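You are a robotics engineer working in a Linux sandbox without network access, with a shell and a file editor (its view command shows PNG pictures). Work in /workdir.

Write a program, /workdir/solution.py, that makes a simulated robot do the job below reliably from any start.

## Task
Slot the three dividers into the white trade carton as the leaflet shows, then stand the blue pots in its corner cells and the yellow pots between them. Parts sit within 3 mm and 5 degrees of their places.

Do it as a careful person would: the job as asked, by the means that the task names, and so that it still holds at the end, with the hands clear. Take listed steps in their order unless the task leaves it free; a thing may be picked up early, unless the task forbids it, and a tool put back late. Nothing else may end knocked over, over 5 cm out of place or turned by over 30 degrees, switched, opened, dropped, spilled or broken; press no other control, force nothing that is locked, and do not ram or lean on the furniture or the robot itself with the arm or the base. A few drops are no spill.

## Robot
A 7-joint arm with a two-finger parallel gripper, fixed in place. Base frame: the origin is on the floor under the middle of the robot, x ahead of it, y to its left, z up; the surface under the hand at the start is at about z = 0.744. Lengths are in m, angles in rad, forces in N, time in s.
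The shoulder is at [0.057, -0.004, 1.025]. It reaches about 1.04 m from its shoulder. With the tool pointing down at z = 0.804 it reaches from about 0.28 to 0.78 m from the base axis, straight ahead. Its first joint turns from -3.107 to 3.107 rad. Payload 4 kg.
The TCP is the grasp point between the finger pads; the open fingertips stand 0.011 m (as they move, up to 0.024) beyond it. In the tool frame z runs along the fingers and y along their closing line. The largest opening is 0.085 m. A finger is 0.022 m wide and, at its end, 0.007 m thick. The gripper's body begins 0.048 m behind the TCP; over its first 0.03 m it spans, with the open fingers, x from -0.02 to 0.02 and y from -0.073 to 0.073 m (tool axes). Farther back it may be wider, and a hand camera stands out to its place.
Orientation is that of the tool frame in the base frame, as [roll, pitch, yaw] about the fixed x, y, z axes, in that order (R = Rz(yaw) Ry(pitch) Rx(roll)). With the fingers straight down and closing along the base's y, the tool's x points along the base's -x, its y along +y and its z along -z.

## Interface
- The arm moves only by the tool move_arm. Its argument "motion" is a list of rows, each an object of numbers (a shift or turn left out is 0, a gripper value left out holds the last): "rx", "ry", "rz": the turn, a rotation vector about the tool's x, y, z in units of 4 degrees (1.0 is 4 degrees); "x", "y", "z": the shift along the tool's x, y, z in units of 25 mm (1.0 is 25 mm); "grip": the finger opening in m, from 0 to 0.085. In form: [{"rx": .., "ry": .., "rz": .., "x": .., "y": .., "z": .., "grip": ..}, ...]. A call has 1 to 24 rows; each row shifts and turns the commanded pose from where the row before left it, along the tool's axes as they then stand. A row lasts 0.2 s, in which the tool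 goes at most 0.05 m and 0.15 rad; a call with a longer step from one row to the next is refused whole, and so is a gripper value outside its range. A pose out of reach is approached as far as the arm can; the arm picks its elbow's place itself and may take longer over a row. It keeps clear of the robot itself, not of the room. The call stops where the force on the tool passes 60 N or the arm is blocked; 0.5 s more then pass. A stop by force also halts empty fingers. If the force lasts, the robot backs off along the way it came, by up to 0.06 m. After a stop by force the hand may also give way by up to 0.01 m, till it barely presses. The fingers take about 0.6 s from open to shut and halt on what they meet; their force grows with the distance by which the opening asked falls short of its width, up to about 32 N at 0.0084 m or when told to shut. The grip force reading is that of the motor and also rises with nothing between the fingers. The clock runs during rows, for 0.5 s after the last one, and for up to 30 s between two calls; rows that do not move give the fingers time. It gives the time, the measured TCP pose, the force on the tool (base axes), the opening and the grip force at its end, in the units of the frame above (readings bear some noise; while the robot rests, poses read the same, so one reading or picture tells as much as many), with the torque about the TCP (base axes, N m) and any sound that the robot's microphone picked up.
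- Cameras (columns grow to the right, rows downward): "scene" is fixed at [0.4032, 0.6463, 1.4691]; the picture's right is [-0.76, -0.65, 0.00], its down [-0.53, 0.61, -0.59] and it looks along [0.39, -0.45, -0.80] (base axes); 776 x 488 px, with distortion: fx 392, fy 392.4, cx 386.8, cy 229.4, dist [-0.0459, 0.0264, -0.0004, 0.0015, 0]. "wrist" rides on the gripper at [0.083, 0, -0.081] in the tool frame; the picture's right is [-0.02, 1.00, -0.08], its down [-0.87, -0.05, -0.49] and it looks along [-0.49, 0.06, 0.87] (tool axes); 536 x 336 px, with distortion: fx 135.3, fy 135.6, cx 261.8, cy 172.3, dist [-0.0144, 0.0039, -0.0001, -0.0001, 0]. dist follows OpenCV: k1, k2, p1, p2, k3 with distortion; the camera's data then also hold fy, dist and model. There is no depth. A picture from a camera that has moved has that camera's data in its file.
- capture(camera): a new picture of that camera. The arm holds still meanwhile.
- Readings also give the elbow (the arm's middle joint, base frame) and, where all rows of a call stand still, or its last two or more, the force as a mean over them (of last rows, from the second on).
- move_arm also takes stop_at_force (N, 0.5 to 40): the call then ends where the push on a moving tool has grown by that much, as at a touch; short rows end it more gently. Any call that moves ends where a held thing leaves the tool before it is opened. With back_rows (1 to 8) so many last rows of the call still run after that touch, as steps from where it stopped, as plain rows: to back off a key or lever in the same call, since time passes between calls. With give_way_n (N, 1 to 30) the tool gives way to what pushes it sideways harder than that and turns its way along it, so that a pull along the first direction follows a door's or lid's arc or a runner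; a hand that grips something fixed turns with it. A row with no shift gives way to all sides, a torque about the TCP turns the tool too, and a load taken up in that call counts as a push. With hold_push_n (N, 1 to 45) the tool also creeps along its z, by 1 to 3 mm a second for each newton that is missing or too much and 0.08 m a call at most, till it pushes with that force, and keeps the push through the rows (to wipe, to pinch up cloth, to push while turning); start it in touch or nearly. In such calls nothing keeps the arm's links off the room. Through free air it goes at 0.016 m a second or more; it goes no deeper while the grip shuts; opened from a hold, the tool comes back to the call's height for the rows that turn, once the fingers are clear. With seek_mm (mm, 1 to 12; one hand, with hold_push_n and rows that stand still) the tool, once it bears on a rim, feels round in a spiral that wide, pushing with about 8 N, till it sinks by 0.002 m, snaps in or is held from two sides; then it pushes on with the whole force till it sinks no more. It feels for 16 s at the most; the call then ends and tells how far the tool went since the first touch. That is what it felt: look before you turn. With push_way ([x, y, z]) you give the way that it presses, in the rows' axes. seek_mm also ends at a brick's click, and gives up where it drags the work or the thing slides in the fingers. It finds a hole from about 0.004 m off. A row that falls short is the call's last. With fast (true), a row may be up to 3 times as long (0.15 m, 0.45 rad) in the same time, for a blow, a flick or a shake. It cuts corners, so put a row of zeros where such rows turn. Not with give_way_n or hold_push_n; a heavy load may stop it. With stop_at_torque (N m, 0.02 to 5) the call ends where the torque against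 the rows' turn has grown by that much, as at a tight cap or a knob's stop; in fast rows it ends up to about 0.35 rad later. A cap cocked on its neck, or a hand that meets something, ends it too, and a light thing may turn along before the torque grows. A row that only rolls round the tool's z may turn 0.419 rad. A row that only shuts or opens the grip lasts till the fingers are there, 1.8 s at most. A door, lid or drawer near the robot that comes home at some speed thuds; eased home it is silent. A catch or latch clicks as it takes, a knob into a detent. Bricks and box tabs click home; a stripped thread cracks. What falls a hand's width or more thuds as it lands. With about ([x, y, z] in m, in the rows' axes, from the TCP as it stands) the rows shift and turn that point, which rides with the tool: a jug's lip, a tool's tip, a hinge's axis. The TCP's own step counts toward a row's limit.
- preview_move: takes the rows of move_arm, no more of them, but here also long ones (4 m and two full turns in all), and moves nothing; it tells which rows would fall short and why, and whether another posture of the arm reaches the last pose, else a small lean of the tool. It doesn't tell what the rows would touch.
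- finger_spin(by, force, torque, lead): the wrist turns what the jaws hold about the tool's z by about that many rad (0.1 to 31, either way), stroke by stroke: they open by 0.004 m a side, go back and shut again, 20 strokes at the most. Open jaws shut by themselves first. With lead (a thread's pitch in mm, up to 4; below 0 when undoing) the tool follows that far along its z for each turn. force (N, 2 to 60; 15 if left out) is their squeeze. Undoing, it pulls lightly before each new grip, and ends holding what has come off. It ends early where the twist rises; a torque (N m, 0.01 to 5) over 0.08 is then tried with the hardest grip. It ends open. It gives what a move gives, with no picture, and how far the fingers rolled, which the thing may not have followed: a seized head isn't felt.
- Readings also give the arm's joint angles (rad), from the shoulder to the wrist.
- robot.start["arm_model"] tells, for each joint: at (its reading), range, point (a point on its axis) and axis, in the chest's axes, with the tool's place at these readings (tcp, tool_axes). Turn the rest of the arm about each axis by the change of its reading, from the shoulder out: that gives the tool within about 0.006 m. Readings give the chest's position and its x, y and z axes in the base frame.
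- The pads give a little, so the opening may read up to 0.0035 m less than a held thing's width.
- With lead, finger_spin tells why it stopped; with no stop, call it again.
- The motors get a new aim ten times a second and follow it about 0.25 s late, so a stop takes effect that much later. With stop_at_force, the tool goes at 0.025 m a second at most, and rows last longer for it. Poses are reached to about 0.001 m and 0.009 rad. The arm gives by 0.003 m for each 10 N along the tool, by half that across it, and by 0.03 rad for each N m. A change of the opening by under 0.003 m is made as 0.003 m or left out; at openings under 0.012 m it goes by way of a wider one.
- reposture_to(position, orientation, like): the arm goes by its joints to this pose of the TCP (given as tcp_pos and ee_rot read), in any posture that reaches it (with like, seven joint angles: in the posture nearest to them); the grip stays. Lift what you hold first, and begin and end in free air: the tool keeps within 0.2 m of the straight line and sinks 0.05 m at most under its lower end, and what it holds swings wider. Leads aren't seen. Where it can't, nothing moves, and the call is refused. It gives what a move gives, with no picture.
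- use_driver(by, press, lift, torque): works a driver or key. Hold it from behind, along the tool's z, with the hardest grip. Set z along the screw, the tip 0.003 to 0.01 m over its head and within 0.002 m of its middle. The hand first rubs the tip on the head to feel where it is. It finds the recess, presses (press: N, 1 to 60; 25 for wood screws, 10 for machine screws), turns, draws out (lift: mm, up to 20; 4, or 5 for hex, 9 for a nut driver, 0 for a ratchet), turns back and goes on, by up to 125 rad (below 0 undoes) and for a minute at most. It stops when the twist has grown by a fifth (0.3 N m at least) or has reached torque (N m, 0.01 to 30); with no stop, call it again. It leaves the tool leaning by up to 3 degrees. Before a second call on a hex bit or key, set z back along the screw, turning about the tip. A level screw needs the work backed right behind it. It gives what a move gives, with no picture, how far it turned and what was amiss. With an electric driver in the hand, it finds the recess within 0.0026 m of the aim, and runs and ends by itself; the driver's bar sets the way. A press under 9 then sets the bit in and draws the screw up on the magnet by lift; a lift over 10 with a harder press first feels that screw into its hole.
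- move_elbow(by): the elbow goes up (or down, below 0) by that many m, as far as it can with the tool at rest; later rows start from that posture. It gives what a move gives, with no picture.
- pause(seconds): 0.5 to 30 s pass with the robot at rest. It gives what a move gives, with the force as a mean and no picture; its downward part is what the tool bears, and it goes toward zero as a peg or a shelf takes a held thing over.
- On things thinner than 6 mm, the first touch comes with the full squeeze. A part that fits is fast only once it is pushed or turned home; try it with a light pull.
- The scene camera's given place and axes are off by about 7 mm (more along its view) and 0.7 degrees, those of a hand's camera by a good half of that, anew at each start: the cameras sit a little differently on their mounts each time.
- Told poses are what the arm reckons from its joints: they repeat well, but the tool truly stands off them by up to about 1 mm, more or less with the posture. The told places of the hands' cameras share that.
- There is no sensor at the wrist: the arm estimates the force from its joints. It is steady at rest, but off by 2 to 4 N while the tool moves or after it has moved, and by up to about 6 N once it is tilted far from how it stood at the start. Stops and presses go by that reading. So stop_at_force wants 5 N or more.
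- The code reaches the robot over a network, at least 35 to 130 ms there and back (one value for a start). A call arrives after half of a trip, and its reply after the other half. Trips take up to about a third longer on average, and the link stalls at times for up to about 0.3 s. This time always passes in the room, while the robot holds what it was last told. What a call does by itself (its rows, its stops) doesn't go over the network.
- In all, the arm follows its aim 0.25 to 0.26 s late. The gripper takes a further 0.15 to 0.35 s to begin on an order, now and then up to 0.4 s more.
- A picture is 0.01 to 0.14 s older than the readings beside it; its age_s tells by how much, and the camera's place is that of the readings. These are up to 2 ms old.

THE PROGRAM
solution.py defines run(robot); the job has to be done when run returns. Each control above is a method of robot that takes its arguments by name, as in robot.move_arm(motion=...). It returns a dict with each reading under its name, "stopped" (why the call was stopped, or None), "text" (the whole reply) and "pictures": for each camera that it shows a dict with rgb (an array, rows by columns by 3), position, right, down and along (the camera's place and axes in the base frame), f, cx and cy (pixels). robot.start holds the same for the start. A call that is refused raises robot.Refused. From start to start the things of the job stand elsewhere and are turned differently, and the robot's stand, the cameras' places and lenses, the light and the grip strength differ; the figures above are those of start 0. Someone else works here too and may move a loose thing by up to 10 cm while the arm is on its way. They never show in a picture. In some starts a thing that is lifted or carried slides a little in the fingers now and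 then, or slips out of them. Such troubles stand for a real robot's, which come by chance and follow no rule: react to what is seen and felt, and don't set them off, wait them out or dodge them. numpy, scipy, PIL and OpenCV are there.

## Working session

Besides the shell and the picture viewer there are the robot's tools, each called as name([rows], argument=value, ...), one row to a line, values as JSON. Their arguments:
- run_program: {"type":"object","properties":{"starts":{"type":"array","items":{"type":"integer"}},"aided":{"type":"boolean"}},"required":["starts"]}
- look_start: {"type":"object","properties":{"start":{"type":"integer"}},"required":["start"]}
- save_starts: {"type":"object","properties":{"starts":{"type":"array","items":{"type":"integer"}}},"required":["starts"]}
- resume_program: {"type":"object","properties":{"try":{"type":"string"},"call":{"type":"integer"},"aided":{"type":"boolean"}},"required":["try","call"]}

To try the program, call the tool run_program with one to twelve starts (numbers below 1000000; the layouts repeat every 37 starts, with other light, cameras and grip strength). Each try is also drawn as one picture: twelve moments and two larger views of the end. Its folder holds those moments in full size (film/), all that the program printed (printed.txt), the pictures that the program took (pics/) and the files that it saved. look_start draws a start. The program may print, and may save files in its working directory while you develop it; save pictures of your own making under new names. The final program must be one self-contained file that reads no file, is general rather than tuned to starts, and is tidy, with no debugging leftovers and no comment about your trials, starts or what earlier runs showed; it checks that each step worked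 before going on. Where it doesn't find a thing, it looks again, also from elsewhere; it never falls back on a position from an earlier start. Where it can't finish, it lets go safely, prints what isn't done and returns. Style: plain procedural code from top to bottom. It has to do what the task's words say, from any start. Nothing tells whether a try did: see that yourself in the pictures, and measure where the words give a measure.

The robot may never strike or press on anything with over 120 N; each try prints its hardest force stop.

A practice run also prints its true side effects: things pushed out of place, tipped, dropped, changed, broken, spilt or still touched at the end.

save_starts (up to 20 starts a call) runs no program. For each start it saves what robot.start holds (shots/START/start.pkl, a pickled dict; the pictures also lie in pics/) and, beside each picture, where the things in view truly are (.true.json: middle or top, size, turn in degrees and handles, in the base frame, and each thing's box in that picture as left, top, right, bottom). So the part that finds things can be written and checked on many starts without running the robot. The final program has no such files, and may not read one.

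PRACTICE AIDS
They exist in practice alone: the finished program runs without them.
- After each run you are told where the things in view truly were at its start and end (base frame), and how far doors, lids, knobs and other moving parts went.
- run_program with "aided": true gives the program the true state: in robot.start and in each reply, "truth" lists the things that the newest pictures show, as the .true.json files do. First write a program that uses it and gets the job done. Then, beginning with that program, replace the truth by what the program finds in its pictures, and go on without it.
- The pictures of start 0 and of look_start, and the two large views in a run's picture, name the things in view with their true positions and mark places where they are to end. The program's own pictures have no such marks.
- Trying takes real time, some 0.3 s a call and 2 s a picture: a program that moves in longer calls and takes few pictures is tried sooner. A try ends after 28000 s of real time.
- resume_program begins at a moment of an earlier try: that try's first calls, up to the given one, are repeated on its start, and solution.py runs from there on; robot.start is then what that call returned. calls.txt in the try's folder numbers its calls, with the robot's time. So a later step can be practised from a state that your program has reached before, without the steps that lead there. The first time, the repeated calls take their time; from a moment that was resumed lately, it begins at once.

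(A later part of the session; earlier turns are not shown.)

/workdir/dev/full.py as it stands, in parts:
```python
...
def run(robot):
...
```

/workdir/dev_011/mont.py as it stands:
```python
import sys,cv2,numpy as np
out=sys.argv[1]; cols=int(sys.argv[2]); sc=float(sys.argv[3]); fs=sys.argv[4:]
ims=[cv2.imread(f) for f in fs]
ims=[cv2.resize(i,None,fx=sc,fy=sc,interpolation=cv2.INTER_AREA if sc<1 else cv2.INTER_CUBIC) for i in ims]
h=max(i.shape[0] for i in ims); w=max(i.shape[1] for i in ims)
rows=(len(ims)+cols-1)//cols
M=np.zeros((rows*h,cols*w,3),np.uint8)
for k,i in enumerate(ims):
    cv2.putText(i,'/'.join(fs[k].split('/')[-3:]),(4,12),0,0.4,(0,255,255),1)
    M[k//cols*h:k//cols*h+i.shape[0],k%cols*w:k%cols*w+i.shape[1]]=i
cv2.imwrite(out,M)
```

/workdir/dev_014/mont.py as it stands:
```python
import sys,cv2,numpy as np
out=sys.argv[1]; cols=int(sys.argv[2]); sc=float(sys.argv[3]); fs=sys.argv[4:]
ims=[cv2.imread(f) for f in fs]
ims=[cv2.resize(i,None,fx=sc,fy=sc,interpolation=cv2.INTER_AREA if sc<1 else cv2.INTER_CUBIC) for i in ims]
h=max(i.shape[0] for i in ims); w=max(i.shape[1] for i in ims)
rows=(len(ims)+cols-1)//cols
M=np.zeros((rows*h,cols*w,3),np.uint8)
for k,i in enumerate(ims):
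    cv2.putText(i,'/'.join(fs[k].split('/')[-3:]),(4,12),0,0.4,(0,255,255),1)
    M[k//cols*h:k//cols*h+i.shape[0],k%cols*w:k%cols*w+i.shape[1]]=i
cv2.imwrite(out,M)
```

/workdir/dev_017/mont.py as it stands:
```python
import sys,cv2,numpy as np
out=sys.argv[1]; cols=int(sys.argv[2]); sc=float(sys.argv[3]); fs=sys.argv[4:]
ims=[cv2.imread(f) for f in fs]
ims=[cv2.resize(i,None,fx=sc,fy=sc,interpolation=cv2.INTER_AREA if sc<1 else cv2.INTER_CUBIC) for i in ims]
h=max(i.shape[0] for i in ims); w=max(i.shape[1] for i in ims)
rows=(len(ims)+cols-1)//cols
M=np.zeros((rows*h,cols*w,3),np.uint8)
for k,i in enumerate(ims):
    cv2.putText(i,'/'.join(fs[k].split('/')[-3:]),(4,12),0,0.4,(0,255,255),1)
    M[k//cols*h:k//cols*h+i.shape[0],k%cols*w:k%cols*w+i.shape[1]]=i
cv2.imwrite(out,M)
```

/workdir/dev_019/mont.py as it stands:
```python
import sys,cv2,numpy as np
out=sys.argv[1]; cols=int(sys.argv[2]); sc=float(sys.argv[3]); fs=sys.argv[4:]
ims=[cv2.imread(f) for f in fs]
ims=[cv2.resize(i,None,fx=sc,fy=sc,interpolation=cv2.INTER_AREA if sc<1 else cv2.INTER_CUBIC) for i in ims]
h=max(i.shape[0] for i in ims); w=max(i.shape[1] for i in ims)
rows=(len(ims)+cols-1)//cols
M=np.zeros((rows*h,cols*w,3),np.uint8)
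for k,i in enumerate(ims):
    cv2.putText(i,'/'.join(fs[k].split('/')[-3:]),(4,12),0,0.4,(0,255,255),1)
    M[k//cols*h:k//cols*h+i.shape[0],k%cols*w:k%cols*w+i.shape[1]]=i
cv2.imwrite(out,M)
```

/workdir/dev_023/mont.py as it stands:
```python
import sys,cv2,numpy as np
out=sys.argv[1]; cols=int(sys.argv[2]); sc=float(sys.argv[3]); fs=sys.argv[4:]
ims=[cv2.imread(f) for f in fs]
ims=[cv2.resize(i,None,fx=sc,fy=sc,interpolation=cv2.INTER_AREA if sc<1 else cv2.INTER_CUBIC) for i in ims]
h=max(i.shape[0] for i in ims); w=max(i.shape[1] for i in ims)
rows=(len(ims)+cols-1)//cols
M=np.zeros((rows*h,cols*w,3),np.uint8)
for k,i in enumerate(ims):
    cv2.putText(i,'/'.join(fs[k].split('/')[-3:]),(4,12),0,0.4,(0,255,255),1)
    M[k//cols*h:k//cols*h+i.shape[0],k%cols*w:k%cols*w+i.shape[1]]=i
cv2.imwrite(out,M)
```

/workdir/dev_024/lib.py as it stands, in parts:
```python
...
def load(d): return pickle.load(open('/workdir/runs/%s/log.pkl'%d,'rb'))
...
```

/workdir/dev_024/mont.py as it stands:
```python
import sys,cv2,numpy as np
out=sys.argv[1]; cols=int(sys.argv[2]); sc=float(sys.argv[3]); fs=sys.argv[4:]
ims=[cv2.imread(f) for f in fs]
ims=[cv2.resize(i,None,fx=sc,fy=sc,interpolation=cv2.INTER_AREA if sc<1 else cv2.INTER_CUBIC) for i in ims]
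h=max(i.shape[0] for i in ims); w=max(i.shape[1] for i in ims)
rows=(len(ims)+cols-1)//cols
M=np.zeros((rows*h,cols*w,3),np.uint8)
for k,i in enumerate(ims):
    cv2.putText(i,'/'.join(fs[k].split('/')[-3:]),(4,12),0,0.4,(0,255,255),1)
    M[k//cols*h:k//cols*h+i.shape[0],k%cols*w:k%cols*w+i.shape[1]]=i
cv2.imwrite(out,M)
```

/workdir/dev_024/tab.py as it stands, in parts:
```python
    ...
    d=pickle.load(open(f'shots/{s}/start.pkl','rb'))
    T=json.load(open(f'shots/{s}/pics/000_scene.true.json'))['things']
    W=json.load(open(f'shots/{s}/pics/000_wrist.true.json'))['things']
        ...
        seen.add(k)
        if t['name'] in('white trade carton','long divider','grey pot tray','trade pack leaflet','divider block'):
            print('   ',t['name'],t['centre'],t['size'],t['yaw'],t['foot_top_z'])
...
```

```bash
cd /workdir && sed -n 1140,1500p solution.py
```

```text
    tool = min(tools, key=strain)
    travel(job, raised(tool, 0.03), grip=0)
    move(job, raised(tool, -0.012), step=0.002, stop_at_force=5)
    start = raised(tool_pose(job.reading), 0.0015)
    path = [reachable(frame(way * distance) @ start) for distance in np.linspace(0, 0.03, 20)]
    follow(job, path, **({"stop_at_force": 8} if aslant else {"hold_push_n": 7}))
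    move(job, raised(tool_pose(job.reading), 0.04))


def lay_on_pot(job, index):
    """Takes a divider that lies flat by its edges and lays it on the outermost pot, with its top edge standing free."""
    def find(views, around, radius):
        pots = [pot for _, pot in find_pots(job, views, around, radius)]
        return min(pots, key=lambda pot: pot[:2, 3].sum(), default=None)

    height, pose = DIVIDER_HEIGHT * job.scale, job.stock[index]
    opening, middle = height + 0.012, apply(pose, UP * height / 2)
    flat = leaned(standing(*middle, heading(pose[:3, 2]) + np.pi / 2), np.pi / 2) @ frame(-UP * height / 2)
    alongs = GRIP_PLACES * LENGTHS[index] * job.scale
    spots = [frame(apply(flat, (along, -CARD / 2, height / 2))) for along in alongs]
    tools = [backed(spot @ hand(heading(flat[:3, 0]) + yaw, pitch), fingertip(opening))
             for spot in spots for pitch in (0, -0.15, 0.15, -0.3, 0.3) for yaw in (0, np.pi)]
    trouble, tool = cheapest((hardship(job, raised(tool, 0.009), opening, scenery(job, index)), tool) for tool in tools)
    if trouble > 10 or abs(pose[2, 2]) > 0.25:
        drag_clear(job, index, middle)
        raise Setback("there is no room for the fingers round the divider")
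    lid = apply(seek(job, "a pot", find, None), UP * POT_HEIGHT * job.scale)
    travel(job, raised(tool, 0.05), grip=opening)
    move(job, raised(tool, 0.02))
    move(job, raised(tool, -0.008), step=0.002, stop_at_force=6)
    move(job, raised(tool_pose(job.reading), 0.001))
    grip = np.linalg.inv(flat) @ raised(tool, fingertip(height) - fingertip(opening))
    take_hold(job, index, flat, grip, height, height - 0.004)
    laid = leaned(standing(*lid, bearing(lid) - np.radians(30)), np.pi / 2) @ frame((0, CARD / 2, 0.012 - height / 2))
    travel(job, raised(laid @ grip, 0.03))
    move(job, laid @ grip, step=0.003, stop_at_force=6)
    job.stock[index], job.astray[index] = laid, lid
    release(job, opening)


def recover_divider(job, index):
    """Takes up a divider that has left the fingers."""
    locate_stray(job, index)
    if index == 1 and job.stock[1][2, 2] > 0.25 and not fork_grip(job, 1):
        # It leans on its twin, which is taken in its stead.
        job.stock[1], job.stock[2], job.astray[2] = job.stock[2], job.stock[1], job.astray[1]
    if not fork_grip(job, index):
        lay_on_pot(job, index)
    way = fork_grip(job, index)
    if not way:
        raise Setback("the divider is out of reach")
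    held, grip, opening, path = way
    travel(job, backed(path[0], 0.05), grip=opening)
    grasp(job, index, held, grip, path)
    move(job, reachable(raised(held @ grip, 0.06)), step=0.008)
    take_posture(job)
    regrip(job)


def sway_in(job, goal):
    """Lowers the long divider with a small to and fro, so that each end finds the gap between its ribs."""
    along, across = (goal @ job.in_hand)[:3, :2].T
    path = [frame(UP * height + 0.002 * across * np.sin(k * np.pi / 3) + 0.0015 * along * np.sin(k * 0.45)) @ goal
            for k, height in enumerate(DEPTH * job.scale + np.linspace(0.006, -0.008, 94))]
    if follow(job, path + [raised(goal, DEPTH * job.scale - 0.008)] * 2, stop_at_force=10):
        move(job, raised(goal, -0.003), step=0.002, stop_at_force=6)


def tip_in(job, goal):
    """Lowers a short divider one corner first; that nudges its wall, which leaves all the play for the other corner."""
    rim, length = DEPTH * job.scale, LENGTHS[1] * job.scale

    def posed(end, along, height, far_end_lift):
        corner = np.array([end * length / 2, 0, 0])
        tilted = frame(corner + (end * along, 0, height), (0, end * far_end_lift / length, 0)) @ frame(-corner)
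        return goal @ job.in_hand @ tilted @ np.linalg.inv(job.in_hand)

    end = min((1, -1), key=lambda end: wrist_distance(posed(end, 0, rim, 0.016)))
    move(job, posed(end, -0.004, rim + 0.008, 0.016))
    stages = np.vstack([np.linspace((-0.004, rim + 0.005, 0.016), (-0.004, rim - 0.007, 0.016), 12),
                        np.linspace((-0.004, rim - 0.007, 0.016), (0.002, rim - 0.007, 0.015), 6),
                        np.linspace((0.002, rim - 0.007, 0.014), (0.003, rim - 0.008, 0.0), 12)])
    if follow(job, [posed(end, *stage) for stage in stages], stop_at_force=10):
        move(job, posed(end, 0.0025, -0.003, 0), step=0.002, stop_at_force=6)


def press_home(job, index):
    """Presses on a divider's middle with the shut fingertips; tells whether they feel it at the right height."""
    touch = frame(UP * (DIVIDER_HEIGHT * job.scale + fingertip(0))) @ hand(0)
    goal = placing_poses(job, index, np.linalg.inv(touch))[0]
    travel(job, raised(goal, 0.04))
    set_grip(job, 0)
    for force in (6, 12, 20):
        move(job, raised(goal, -0.005), step=0.003, stop_at_force=force)
        proud = height_over(job, goal)
        move(job, raised(goal, proud + 0.01))
        if proud < 0.002:
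            break
    return -0.0035 < proud < 0.0025


def square_divider(job, index):
    """Checks how a short divider stands; a pinch on one half turns it square to the long one."""
    offset = inspect(job, [overview(job)], index, SLOT_PLAY)
    job.inside[index] = seat(job, index)
    if offset is None or abs(offset[1, 0]) > np.radians(2.5):
        grip = frame((CELL / 2 * job.scale, 0, DIVIDER_HEIGHT * job.scale + fingertip(0) - 0.008)) @ hand(0)
        goal = placing_poses(job, index, np.linalg.inv(grip))[0]
        travel(job, raised(goal, 0.025), grip=0.024)
        move(job, raised(goal, 0.02))
        if move(job, goal, step=0.003, stop_at_force=6):
            set_grip(job, 0)
        release(job, 0.016)
        raise Setback("it seems to stand askew")


def slot_divider(job, index):
    if index not in job.inside:
        if job.held is None:
            (recover_divider if index in job.astray else take_divider)(job, index)
        goal = hover(job, index)
        (sway_in if index == 0 else tip_in)(job, goal)
        # The fingertips meet the long divider before a short one is home, so that one is let go early.
        if height_over(job, goal) > (0.025 if index == 0 else 0.032):
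            regrip(job)
            raise Setback("it does not go in")
        track_carton(job, [look(job)], {})
        job.inside[index] = seat(job, index)
        release(job, 0.016)
    if not press_home(job, index):
        if inspect(job, [overview(job)], index, SLOT_PLAY) is None:
            del job.inside[index]
        raise Setback("it is not home")


# ---------------------------------------------------------------- pots

def pot_grip(job, cell, pose, yaws, others):
    """The pot's pose, turned so that the fingers come down clear of its neighbours, and the tool's pose on it."""
    choices = []
    for pitch in (0, -8, 8, -16, 16):
        grip = frame(UP * (POT_HEIGHT * job.scale - 0.008)) @ hand(0, np.radians(pitch)) @ frame(-UP * PINCH)
        later = min(strain(raised(goal, 0.08)) for goal in placing_poses(job, cell, np.linalg.inv(grip)))
        for held in (standing(*pose[:3, 3], yaw) for yaw in yaws):
            beside = [abs(apply(np.linalg.inv(held), other[:3, 3])[:2]) for other in others]
            gaps = [np.linalg.norm(np.maximum(place - [0.013, 0.042], 0)) for place in beside]
            crowding = 1000 * max(0.0, 0.008 + POT_RADIUS - min(gaps, default=1.0))
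            twist = lean_and_yaw(held @ grip)[1] - bearing(pose[:3, 3])
            cost = 10 * (strain(held @ raised(grip, 0.05)) + later) + crowding + abs(pitch) / 4 + abs(twist + 2) / 2
            choices.append((cost, held, grip))
    return cheapest(choices)[1:]


def choose_pot(job):
    """Colour and pose of the next pot: one that has dropped on the carton comes first, a fallen one elsewhere last."""
    wanted = [colour for cell, colour in POT_COLOURS.items() if cell not in job.inside]

    def rank(colour, pose, around):
        distance = np.linalg.norm(pose[:2, 3] - around[:2])
        return not over_carton(job, pose), pose[2, 2] < 0.99, wanted.index(colour), distance

    def find(views, around, radius):
        pots = find_pots(job, views, around, radius)
        if job.trouble or not pots:
            pots += find_fallen_pots(job, views, around, radius)
            pots += [(wanted[-1], pose) for pose in find_upturned_pots(job, views, around, radius)]
            for floor in (FLOOR + DIVIDER_HEIGHT, FLOOR + POT_HEIGHT):
                pots += find_pots(job, views, job.carton[:3, 3], 0.08, floor * job.scale)
        job.pots = sorted((pot for pot in pots if pot[0] in wanted), key=lambda pot: rank(*pot, around))
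        return job.pots[0][1] if job.pots else None

    known = ([job.carton] if job.trouble else []) + [pose for _, pose in job.pots] + job.vacant
    seek(job, "a pot", find, known[0][:3, 3] if known else None)
    return job.pots.pop(0)


def take_pot(job, colour, pose):
    """Takes up a standing pot for the next cell of its colour, unless it has dropped into such a cell."""
    cells = [cell for cell in POT_COLOURS if cell not in job.inside and POT_COLOURS[cell] == colour]
    for cell in cells:
        if np.linalg.norm((job.carton @ seat(job, cell) - pose)[:3, 3]) < 0.01:
            job.inside[cell] = seat(job, cell)
            return
    cell = cells[0]
    others = [other for _, other in job.pots] + [other for name, other in scenery(job).items() if name in POT_COLOURS]
    held, grip = pot_grip(job, cell, pose, np.radians(np.arange(0, 360, 10)), others)
    opening = 2 * POT_RADIUS * job.scale + (0.008 if over_carton(job, pose) else 0.016)
    travel(job, backed(held @ grip, 0.045), grip=opening)
    result = refine(job, [look(job)], {cell: held}, {cell: SLIDE})
    if result.shares[cell] < 0.45 or np.linalg.norm((result.poses[cell] - held)[:3, 3]) > 0.004:
        raise Setback("the pot does not stay in place")
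    grasp(job, cell, result.poses[cell], grip)
    if not over_carton(job, pose):
        job.vacant.append(pose)
    move(job, raised(tool_pose(job.reading), 0.05), step=0.008)


def righting_grip(job, pose, opening, others):
    """A fallen pot's pose as it is taken and as it is set down on the tray, and the tool's slanting pose on it.

    Where no grip stands it up at once, it is first laid down across the arm's bearing.
    """
    def awkwardness(tool):
        if tool[2, 2] > -0.2 or abs(tool[2, 1]) > 0.4:
            return np.inf
        trouble = max(hardship(job, backed(tool, distance), opening, others) for distance in (0, 0.04))
        return trouble + 300 * max(0.0, 0.41 - wrist_distance(tool)) + 2 * (1 + tool[2, 2]) + 10 * abs(tool[2, 1])

    def best_turn(stances, grip, step):
        turned = [stance @ standing(0, 0, 0, yaw) for stance in stances for yaw in np.radians(range(90, 450, step))]
        return cheapest([(np.inf, None)] + [(awkwardness(stance @ grip), stance) for stance in turned])

    places = job.vacant or [standing(*pose[:2, 3], job.table)]
    middles = [raised(place, POT_RADIUS)[:3, 3] for place in places]
    lying = [leaned(standing(*middle, bearing(middle) + yaw), np.pi / 2) @ frame(-POT_MIDDLE)
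             for middle in middles for yaw in (0, np.pi)]
    choices = [(20, None)]
    for pitch, side, depth in itertools.product(range(30, 151, 15), (-1, 1), (0.016, 0.038, 0.058)):
        grip = backed(frame(UP * (POT_HEIGHT * job.scale - depth)) @ hand(0, side * np.radians(pitch)), PINCH)
        taking, held = best_turn([pose], grip, 15)
        for cost, stances, step in ((taking + 60 * depth, places, 20), (taking + 60 * depth + 8, lying, 180)):
            if cost < cheapest(choices)[0]:
                roomy = [stance for stance in stances if room_round(job, stance, others) > 0.03]
                leaving, left = best_turn(roomy[:3], grip, step)
                choices.append((cost + leaving, (held, left, grip)))
    if not cheapest(choices)[1]:
        raise Setback("there is no room for the fingers round the fallen pot")
    return cheapest(choices)[1]


def right_pot(job, pose):
    """Takes up a pot that has fallen over and stands it on a place of the tray that has become free."""
    middle = apply(pose, POT_MIDDLE)
    others = {**scenery(job), **{("beside", k): other for k, (_, other) in enumerate(job.pots)}}
    if over_carton(job, pose):
        views = job.close_views + look_closely(job, middle, 4)
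    else:
        views = job.close_views + look_across(job, middle, bearing(middle) + np.pi / 2)
    result = settle(job, views, {**others, WHOLE_POT: pose}, {WHOLE_POT: TUMBLE})
    if result.shares[WHOLE_POT] < 0.5:
        raise Setback("the fallen pot does not stay in place")
    for place in job.vacant[:1]:
        views = look_closely(job, place[:3, 3])
        pots = find_pots(job, views, place[:3, 3], 0.22) + find_fallen_pots(job, views, place[:3, 3], 0.22)
        near = [other for _, other in pots if np.linalg.norm((other - pose)[:3, 3]) > 0.02]
        others.update({("on the tray", k): other for k, other in enumerate(near)})
    opening = 2 * POT_RADIUS * job.scale + 0.012
    held, left, grip = righting_grip(job, result.poses[WHOLE_POT], opening, others)
    travel(job, backed(held @ grip, 0.05), grip=opening)
    grasp(job, WHOLE_POT, held, grip)
    job.taken_from = left
    take_posture(job)
    put_back(job)


def set_pot_down(job, cell, goal):
    move(job, raised(goal, height_over(job, goal)))
    if move(job, raised(goal, 0.006), step=0.004, stop_at_force=6):
        move(job, raised(goal, 0.005))
        move(job, raised(goal, -0.002), step=0.002, stop_at_force=6)
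    if height_over(job, goal) > 0.025:
        raise Setback("the pot does not go into its cell")
    job.inside[cell] = seat(job, cell)
    release(job, 2 * POT_RADIUS * job.scale + 0.008)


def centre_pot(job, cell, detours=()):
    """Takes hold of a pot in its cell again and sets it down in the middle, after any detours along the carton."""
    diagonals = heading(job.carton[:3, 0]) + np.pi / 4 + np.arange(4) * np.pi / 2
    held, grip = pot_grip(job, cell, job.carton @ job.inside[cell], diagonals, [])
    travel(job, backed(held @ grip, 0.045), grip=2 * POT_RADIUS * job.scale + 0.008)
    grasp(job, cell, held, grip)
    move(job, held @ raised(grip, 0.008), step=0.004)
    goal = placing_poses(job, cell, job.in_hand)[0]
    for detour in detours:
        move(job, frame(detour * job.carton[:3, 0]) @ raised(goal, 0.008), step=0.001, stop_at_force=8)
    set_pot_down(job, cell, goal)


def spread_dividers(job):
    """A dropped pot may knock a short divider askew; moving the yellow pots through their play pushes it back."""
    put_back(job)
    if any(name not in DIVIDERS for name in job.astray):
        for cell in ((0, -0.5), (0, 0.5)):
            if cell in job.inside and inspect(job, [overview(job)], cell, SLIDE) is not None:
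                centre_pot(job, cell, (-POT_PLAY, POT_PLAY))


def fill_cells(job, count):
    """Packs pots until that many stand in their cells."""
    if job.held is not None:
        spread_dividers(job)
    while sum(cell in job.inside for cell in POT_COLOURS) < count:
        colour, pose = choose_pot(job)
        if pose[2, 2] < 0.99:
            right_pot(job, pose)
            raise Setback("a pot has fallen over")
        take_pot(job, colour, pose)
        if job.held is not None:
            set_pot_down(job, job.held, hover(job, job.held))
    views = [overview(job)]
    for cell in [cell for cell in POT_COLOURS if cell in job.inside]:
        place = job.carton @ seat(job, cell)
        if lid_colour(job, views, place) != POT_COLOURS[cell] and inspect(job, views, cell, SLIDE) is None:
            del job.inside[cell]
            raise Setback("a pot is not in its cell")


def centre_pots(job):
    put_back(job)
    rise(job)
    views = [look_at(job, job.carton[:3, 3], twist, 0.19) for twist in (-30, -210)]
    offsets = {cell: inspect(job, views, cell, SLIDE) for cell in POT_COLOURS}
    if any(offset is None for offset in offsets.values()):
        raise Setback("a pot does not stand properly in its cell")
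    limit = 0.0021 if job.trouble else 0.0016
    off_middle = [cell for cell, offset in offsets.items() if np.linalg.norm(offset[:2, 3]) > limit]
    for cell in off_middle:
        centre_pot(job, cell)
    if off_middle:
        raise Setback("a pot is off the middle of its cell")


# ---------------------------------------------------------------- the job

def attempt(job, step, *arguments):
    """Does a step, and again after each setback; gives None once it has worked, or else the last trouble."""
    job.trouble = None
    for _ in range(12):
        try:
            if job.trouble:
                take_posture(job)
            return step(job, *arguments)
        except (Setback, job.robot.Refused) as setback:
            job.trouble = str(setback)
    return job.trouble


def run(robot):
    mount = np.linalg.inv(tool_pose(robot.start)) @ make_view(robot.start["pictures"]["wrist"], WIDE_OPEN)["camera"]
    job = SimpleNamespace(robot=robot, reading=robot.start, trouble=None,
                          told_mount=mount, mount=mount, scale=1.0, table=NOMINAL_TABLE, gauged=False, close_views=[],
                          carton=None, inside={}, stock={}, stock_views=[], pots=[], lids={}, vacant=[], astray={},
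                          held=None, in_hand=None, span=None, taken_from=None)
    steps = [("finding the carton", gauge, ())]
    steps += [(f"the {name} divider", slot_divider, (index,)) for index, name in DIVIDERS.items()]
    steps += [(f"squaring short divider {index}", square_divider, (index,)) for index in (1, 2)]
    steps += [(f"pot {count} of 6", fill_cells, (count,)) for count in range(1, 7)]
    steps += [("spreading the short dividers", spread_dividers, ()), ("centring the pots", centre_pots, ())]
    attempt(job, take_posture)
    for number, (title, step, arguments) in enumerate(steps, 1):
        trouble = attempt(job, step, *arguments)
        if trouble:
            print(f"Not done: {title}: {trouble}.")
            attempt(job, put_back)
            if step in (gauge, slot_divider, fill_cells):
                print(f"Not begun: {', '.join(title for title, _, _ in steps[number:])}.")
                break
    attempt(job, take_posture)
```

```bash
cd /workdir && cat runs/025_start1011/pics/007_wrist.json; python - <<'EOF'
import glob, json, numpy as np
d='runs/025_start1011'
calls={int(l.split()[0]):l.split() for l in open(d+'/calls.txt')}
out=[]
for f in sorted(glob.glob(d+'/pics/*wrist.json')):
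    j=json.load(open(f)); n=int(f.split('/')[-1][:3])
    out.append('%d(%s)%s'%(n,calls.get(n,[0,0])[1],tuple(int(x) for x in np.array(j['position'])*1000)))
print(' '.join(out).replace(', ',','))
EOF
```

```text
{"position": [0.4888, -0.0147, 1.1047], "right": [0.395, 0.9184, 0.026], "down": [0.7165, -0.3256, 0.6171], "along": [0.5751, -0.2251, -0.7865], "f": 153.0, "cx": 257.6, "cy": 157.9, "fy": 152.9, "dist": [-0.0383, 0.0157, -0.0002, 0.0011, 0], "model": "radial", "age_s": 0.029}0(0)(258,253,1109) 7(11.5)(488,-14,1104) 9(13.2)(467,132,1105) 12(19.4)(397,265,1104) 15(25.5)(619,113,1031) 17(27.7)(659,86,1015) 20(30.2)(666,53,976) 22(33.0)(615,41,998) 24(35.2)(633,87,956) 27(53.9)(559,22,984) 29(56.1)(622,133,984) 31(57.8)(579,68,1054) 35(67.1)(488,-13,1096) 37(70.9)(469,134,1098) 40(80.2)(397,263,1097) 43(84.8)(581,345,1018) 45(86.0)(634,334,1004) 48(90.0)(541,302,959) 51(94.8)(692,287,958) 56(101.5)(662,363,924) 67(133.6)(653,91,972) 70(139.9)(684,109,932) 79(157.7)(683,111,869) 89(171.7)(569,333,1019) 92(181.2)(620,337,1005) 94(184.4)(540,303,958) 97(187.3)(692,287,958) 101(226.6)(623,370,927) 114(270.0)(570,333,1020) 116(274.7)(620,338,1005) 118(277.6)(539,302,958) 121(284.9)(691,286,958) 124(291.1)(550,331,958) 126(296.3)(684,259,958) 147(369.0)(570,332,1020) 149(373.6)(621,338,1005) 152(378.1)(539,304,958) 154(395.0)(692,286,957) 157(400.3)(521,373,958) 159(403.2)(657,302,958) 164(443.4)(489,-13,1097) 167(452.0)(468,132,1097) 169(457.3)(398,263,1098) 171(466.4)(422,-170,1019) 173(469.1)(434,-223,1005) 187(528.9)(569,333,1019) 189(533.8)(620,337,1005) 191(540.3)(539,304,958) 193(542.7)(692,286,956) 196(544.5)(548,339,959) 198(550.8)(684,270,960) 210(576.1)(569,332,1019) 212(579.7)(621,337,1005) 214(583.6)(539,303,957) 216(585.4)(691,287,956) 219(592.0)(575,337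,958) 221(595.3)(709,264,960) 226(607.9)(488,-14,1098) 228(613.3)(469,132,1097) 230(615.6)(397,264,1097) 232(618.9)(424,-173,1020) 235(627.4)(434,-221,1005) 274(741.1)(569,333,1019) 276(742.3)(621,337,1006) 278(749.4)(539,303,957) 280(752.9)(692,286,957) 283(756.4)(573,324,960) 285(761.4)(708,257,957) 309(796.2)(552,85,977) 311(798.9)(554,82,978) 314(807.1)(556,92,934) 320(815.6)(554,93,898) 329(827.8)(568,333,1020) 331(830.9)(619,339,1004) 333(834.0)(538,303,959) 335(837.7)(689,288,959) 339(844.4)(583,378,929) 349(854.9)(591,123,978) 352(864.4)(595,131,934) 357(868.1)(593,133,899) 366(881.5)(608,91,976) 380(900.4)(591,74,975) 383(903.4)(591,75,975) 387(907.5)(489,-13,1098) 389(911.4)(467,132,1096) 391(915.9)(397,266,1097) 393(917.5)(501,-40,1020) 395(920.2)(530,-81,1005) 398(925.2)(534,-38,947) 407(937.7)(640,114,1008) 410(942.7)(638,113,966) 419(954.8)(627,93,975) 422(958.3)(402,-162,1021) 424(959.3)(431,-204,1005) 427(964.8)(452,-180,948) 435(975.5)(682,77,1006) 438(980.3)(683,77,964) 448(991.6)(661,51,975) 451(995.2)(396,-79,1022) 453(999.5)(434,-115,1004) 456(1002.8)(451,-87,947) 464(1013.7)(680,4,1006) 467(1016.3)(680,5,966) 477(1028.0)(661,56,975) 480(1031.6)(407,-12,1022) 482(1035.7)(451,-40,1005) 485(1040.0)(464,-8,948) 493(1051.0)(565,117,1007) 496(1053.8)(566,116,965) 505(1073.7)(628,94,974) 508(1078.5)(484,-101,1022) 510(1085.9)(521,-136,1004) 513(1090.9)(540,-109,947) 522(1130.1)(756,74,1009) 525(1133.0)(756,75,965) 534(1145.4)(661,50,975) 537(1150.7)(479,-181,1022) 539(1153.2)(508,-223,1005) 542(1157.6)(532,-199,948) 553(1170.2)(596,112,1021) 556(1174.7)(644,94,1006) 559(1177.0)(488,-14,1097) 561(1179.6)(468,133,1096) 563(1182.7)(397,263,1097) 565(1184.0)(501,-187,1022) 567(1186.4)(514,-237,1005) 570(1190.3)(534,-199,946) 579(1200.9)(721,113,1006) 582(1205.2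)(721,113,966) 591(0)(660,48,976) 594(0)(660,48,975) 613(0)(627,94,975) 633(0)(591,74,975) 635(0)(655,38,976)
```

```bash
cd /workdir && P=runs/025_start1011/pics; python dev/mont.py dev/m1.png 3 0.9 $P/101_wrist.png $P/118_wrist.png $P/152_wrist.png $P/191_wrist.png $P/214_wrist.png $P/278_wrist.png $P/309_wrist.png $P/553_wrist.png $P/565_wrist.png
```

```text
(no output)
```

View /workdir/dev/m1.png

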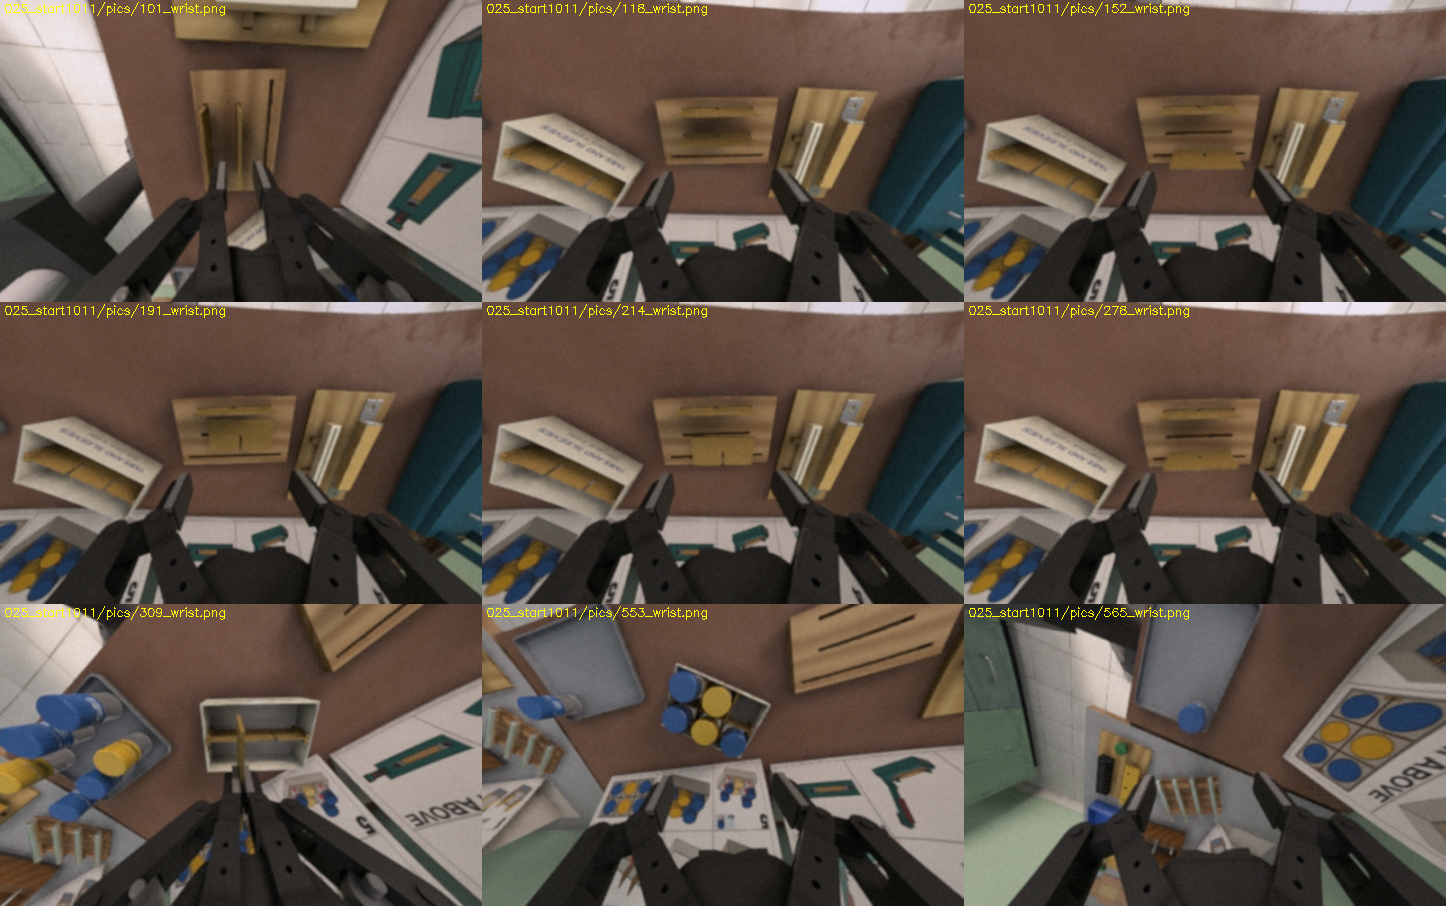

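```bash
cd /workdir && cat > dev/seq.py <<'EOF'
import glob, json, sys, numpy as np
for d in sys.argv[1:]:
    L=[l.split() for l in open(d+'/calls.txt')]
    rep=[(int(l[0]),l[1]) for l in L if l[-1]=='reposture_to']
    caps=[int(l[0]) for l in L if l[-1]=='capture']
    pics=sorted(glob.glob(d+'/pics/*wrist.png'))[1:]
    print(d[5:],len(L),'calls',L[-1][1],'s; reposture:',' '.join('%d(%ss,next pic %s)'%(n,t,next((p.split('/')[-1][:3] for c,p in zip(caps,pics) if c>n),'-')) for n,t in rep[1:-1]), len(caps), len(pics))
EOF
python dev/seq.py runs/025_*
```

```text
025_start1011 589 calls 1231.0 s; reposture: 91(179.0s,next pic 114) 114(270.0s,next pic 147) 119(282.8s,next pic 147) 154(395.0s,next pic 187) 175(476.6s,next pic 210) 223(602.7s,next pic 274) 235(627.4s,next pic 274) 258(717.7s,next pic 309) 336(841.4s,next pic 380) 505(1073.7s,next pic 553) 133 133
025_start1012 426 calls 732.0 s; reposture: 266(451.6s,next pic 307) 342(573.2s,next pic 387) 101 101
025_start1013 384 calls 658.6 s; reposture: 8(25.3s,next pic 015) 377(631.8s,next pic 422) 83 83
025_start1014 352 calls 563.3 s; reposture: 345(537.8s,next pic 388) 83 83
025_start1015 366 calls 619.9 s; reposture: 359(595.0s,next pic 404) 83 83
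025_start1016 352 calls 578.4 s; reposture: 345(552.5s,next pic 389) 83 83
025_start1017 360 calls 595.3 s; reposture: 353(568.4s,next pic 397) 85 85
025_start1018 430 calls 723.7 s; reposture: 227(391.5s,next pic 265) 423(698.5s,next pic 471) 93 93
025_start1019 351 calls 563.6 s; reposture: 344(537.7s,next pic 387) 83 83
025_start1020 351 calls 559.4 s; reposture: 344(534.9s,next pic 389) 83 83
025_start1021 344 calls 587.8 s; reposture: 156(304.0s,next pic 189) 82 82
025_start1022 409 calls 678.5 s; reposture: 257(431.3s,next pic 296) 402(652.1s,next pic 449) 90 90
```

```bash
cd /workdir && cat > dev/around.py <<'EOF'
import glob, sys, subprocess
fs=[]
for a in sys.argv[1:]:
    d,n=a.split(':')
    pics=sorted(glob.glob('runs/%s/pics/*wrist.png'%d))
    k=[p.split('/')[-1][:3] for p in pics].index(n)
    fs+=[pics[min(k+i,len(pics)-1)] for i in (-1,0,1,5)]
subprocess.run(['python','dev/mont.py','dev/m1.png','4','0.75']+fs)
EOF
python dev/around.py 025_start1012:307 025_start1012:387 025_start1018:265 025_start1021:189 025_start1022:296
```

```text
(no output)
```

View /workdir/dev/m1.png

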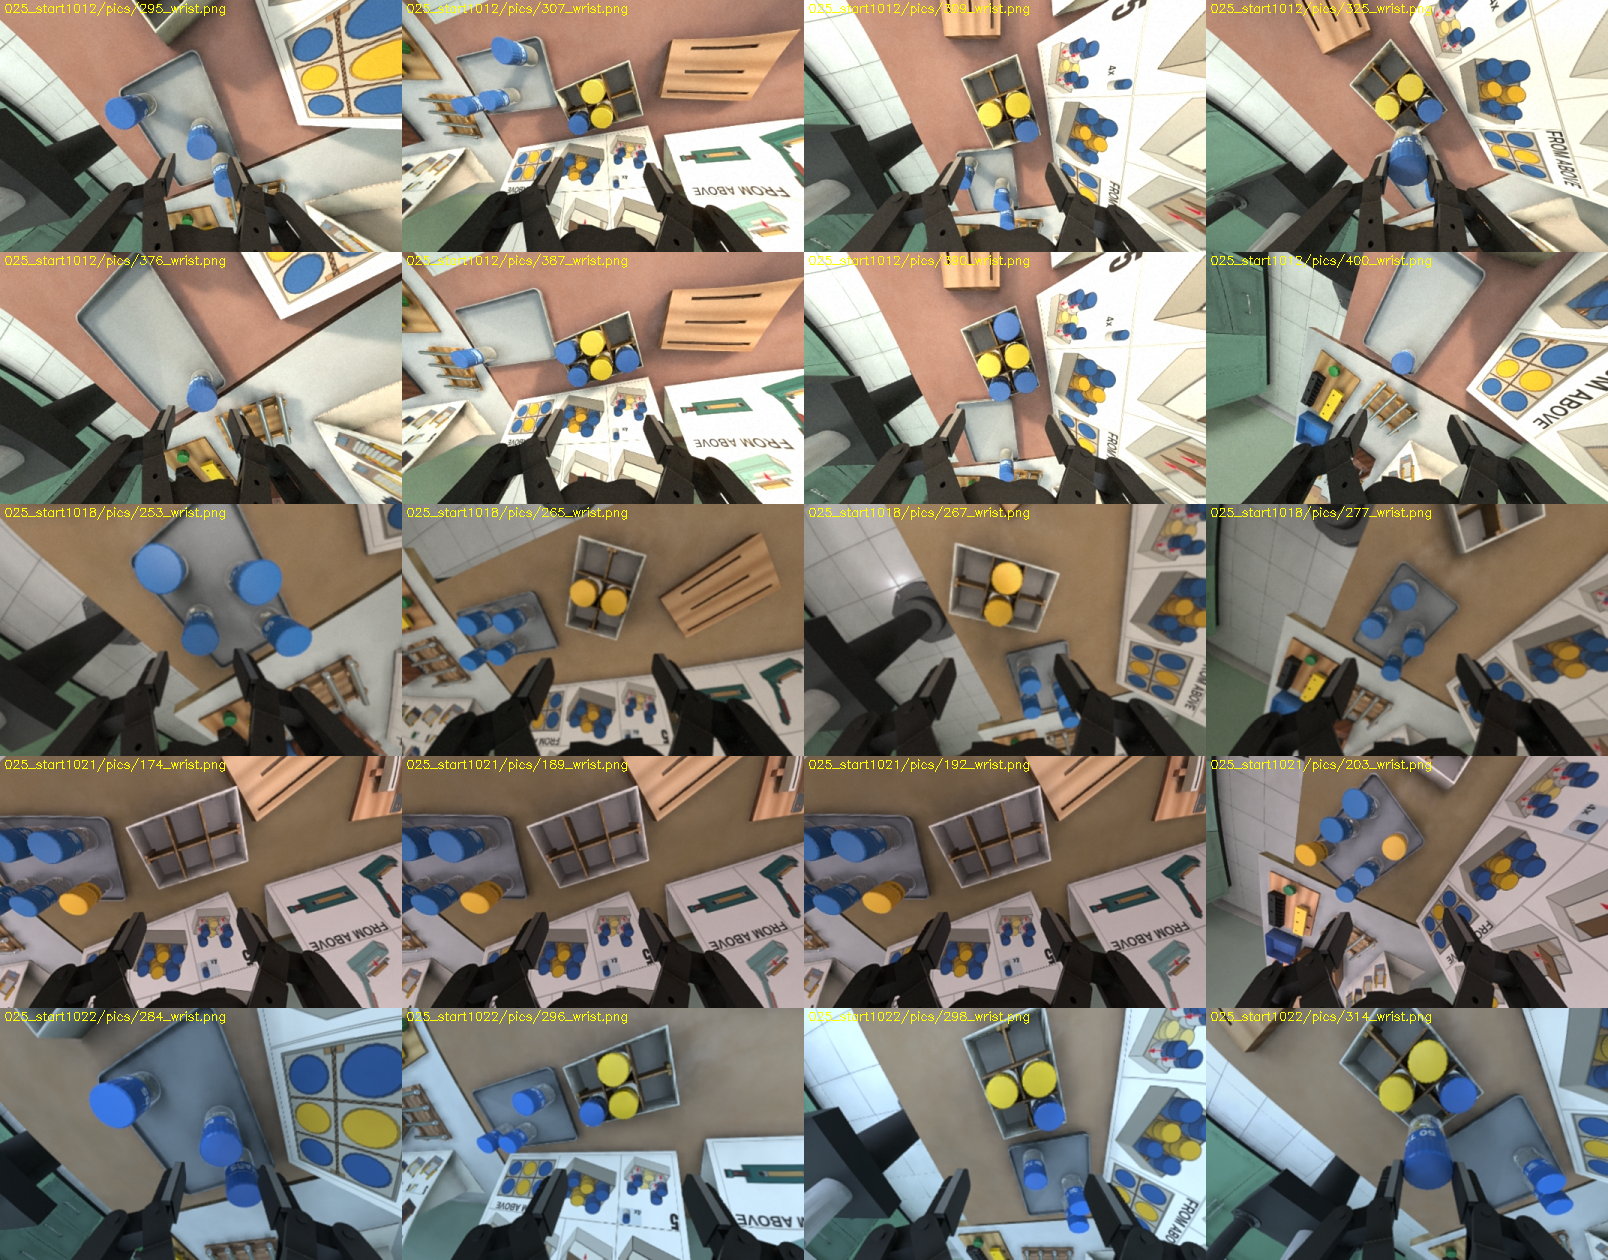

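```bash
cd /workdir && head -22 runs/025_start1013/calls.txt | tr '\n' ';'; echo; head -12 runs/025_start1014/calls.txt | tr '\n' ';'; echo; ls runs/025_start1013/pics | grep png | head -8; cat runs/025_start1013/pics/000_wrist.json; echo; ls runs/025_start1013/film; python -c "print(1013%37)"; for d in runs/*_start14 runs/*_start51; do echo $d; head -12 $d/calls.txt | tr '\n' ';'; echo; done
```

```text
1 0.8 s move_arm;2 3.4 s move_arm;3 5.1 s move_arm;4 5.9 s move_arm;5 22.8 s reposture_to;6 23.6 s move_arm;7 24.5 s move_arm;8 25.3 s reposture_to;9 26.2 s move_arm;10 27.8 s move_arm;11 27.9 s capture;12 30.3 s move_arm;13 30.5 s capture;14 32.1 s move_arm;15 32.3 s capture;16 39.4 s move_arm;17 39.5 s capture;18 43.5 s move_arm;19 43.7 s capture;20 46.6 s move_arm;21 46.7 s capture;22 49.0 s move_arm;
1 1.3 s move_arm;2 6.6 s move_arm;3 11.4 s move_arm;4 12.4 s reposture_to;5 13.3 s move_arm;6 14.8 s move_arm;7 14.9 s capture;8 16.6 s move_arm;9 16.6 s capture;10 18.2 s move_arm;11 18.2 s capture;12 23.8 s move_arm;
000_scene.png
000_wrist.png
015_wrist.png
017_wrist.png
019_wrist.png
022_wrist.png
024_wrist.png
027_wrist.png
{"position": [0.3739, -0.0704, 1.1597], "right": [-0.0902, 0.9955, 0.0296], "down": [0.8829, 0.0661, 0.4648], "along": [0.4608, 0.0681, -0.8849], "f": 122.6, "cx": 269.3, "cy": 170.7, "fy": 122.6, "dist": [-0.0289, 0.0046, -0.0016, -0.0003, 0], "model": "radial", "age_s": 0.029}
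00_0s.png
01_39s.png
02_89s.png
03_114s.png
04_154s.png
05_191s.png
06_228s.png
07_282s.png
08_353s.png
09_438s.png
10_541s.png
11_659s.png
14
runs/011_start14
1 15.0 s reposture_to;2 15.8 s move_arm;3 17.5 s move_arm;4 17.5 s capture;5 19.1 s move_arm;6 19.2 s capture;7 20.8 s move_arm;8 20.9 s capture;9 26.6 s move_arm;10 26.7 s capture;11 29.9 s move_arm;12 30.0 s capture;
runs/012_start14
1 15.0 s reposture_to;2 15.8 s move_arm;3 17.4 s move_arm;4 17.4 s capture;5 19.1 s move_arm;6 19.2 s capture;7 20.8 s move_arm;8 20.8 s capture;9 27.0 s move_arm;10 27.1 s capture;11 30.2 s move_arm;12 30.3 s capture;
runs/018_start14
1 1.3 s move_arm;2 6.7 s move_arm;3 11.4 s move_arm;4 13.1 s reposture_to;5 13.9 s move_arm;6 15.5 s move_arm;7 15.6 s capture;8 17.2 s move_arm;9 17.3 s capture;10 18.9 s move_arm;11 19.0 s capture;12 24.7 s move_arm;
runs/*_start51
head: cannot open 'runs/*_start51/calls.txt' for reading: No such file or directory
```

View /workdir/runs/025_start1013/film.png

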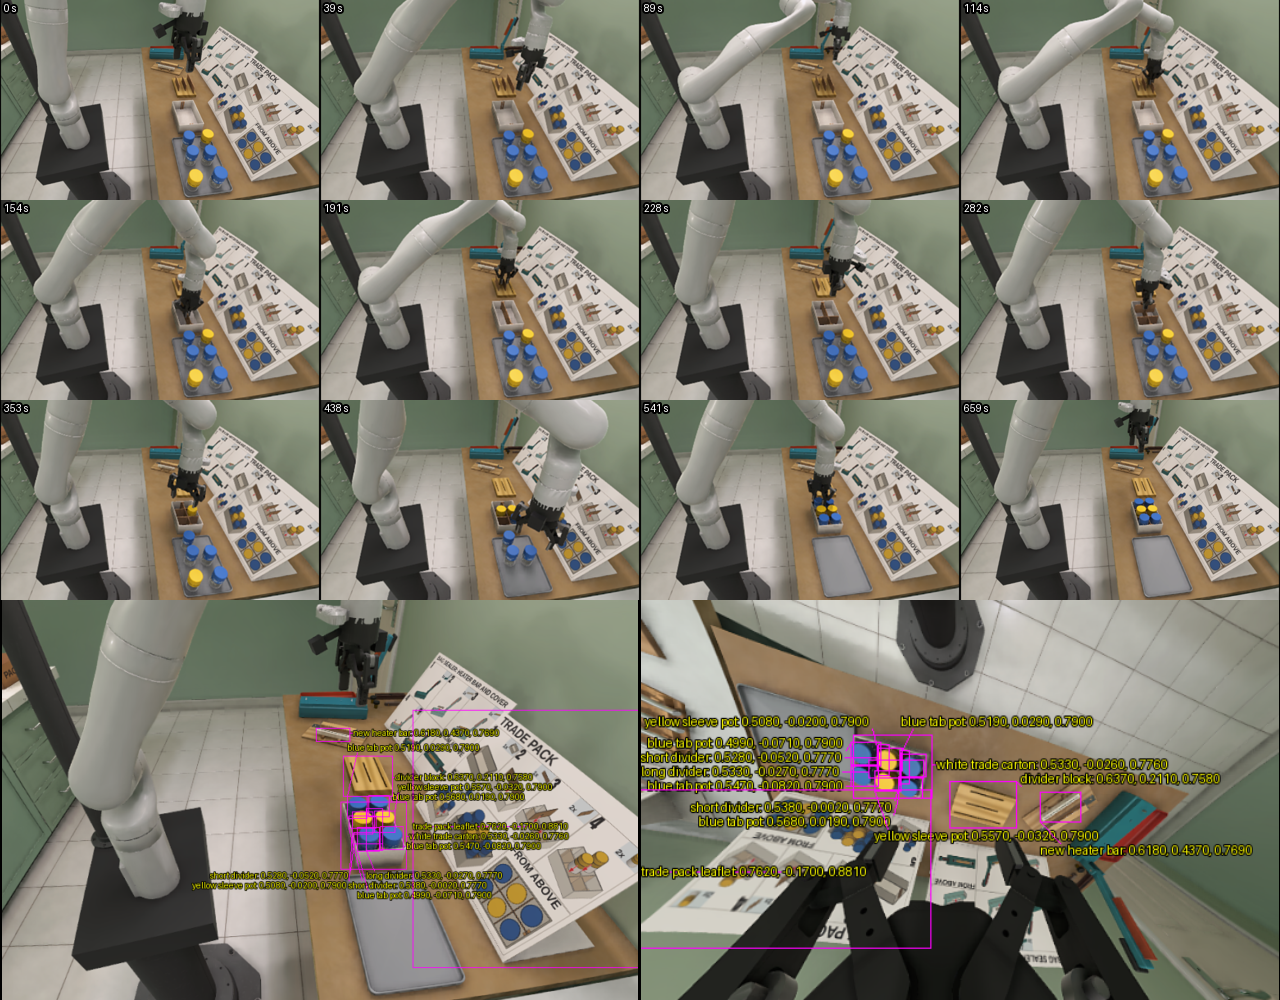

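```bash
cd /workdir && ls shots | tr '\n' ' '; python - <<'EOF'
import glob, json, cv2, numpy as np
ims=[]
for d in sorted(glob.glob('shots/*'), key=lambda s:int(s.split('/')[1])):
    f=glob.glob(d+'/pics/*scene.true.json')
    if not f: continue
    T=json.load(open(f[0]))
    T=T if isinstance(T,list) else T.get('things',T)
    t=[t for t in T if 'trade pack leaflet' in t['name']]
    if not t: print(d,'none'); continue
    im=cv2.imread(f[0].replace('.true.json','.png'))
    l,tp,r,b=[int(v) for v in t[0]['box']]
    c=im[max(tp,0):b,max(l,0):r]
    s=min(228/c.shape[1],200/c.shape[0])
    c=cv2.resize(c,None,fx=s,fy=s,interpolation=cv2.INTER_CUBIC)
    o=np.zeros((200,228,3),np.uint8); o[:c.shape[0],:c.shape[1]]=c[:200,:228]
    cv2.putText(o,d[6:],(2,12),0,0.45,(0,255,255),1)
    ims.append(o)
print(len(ims))
while len(ims)%7: ims.append(np.zeros_like(ims[0]))
cv2.imwrite('dev/m1.png',np.vstack([np.hstack(ims[i:i+7]) for i in range(0,len(ims),7)]))
EOF
```

```text
0 1 10 11 12 13 14 15 16 17 18 19 2 20 21 22 23 24 25 26 27 28 29 3 30 31 32 33 34 35 36 4 5 6 7 8 9 shots/1 none
shots/2 none
shots/3 none
shots/6 none
shots/7 none
shots/8 none
shots/10 none
shots/11 none
shots/12 none
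shots/13 none
shots/15 none
shots/17 none
shots/18 none
shots/19 none
shots/20 none
shots/21 none
shots/23 none
shots/24 none
shots/26 none
shots/27 none
shots/29 none
shots/30 none
shots/31 none
shots/32 none
shots/33 none
shots/34 none
shots/35 none
shots/36 none
9
```

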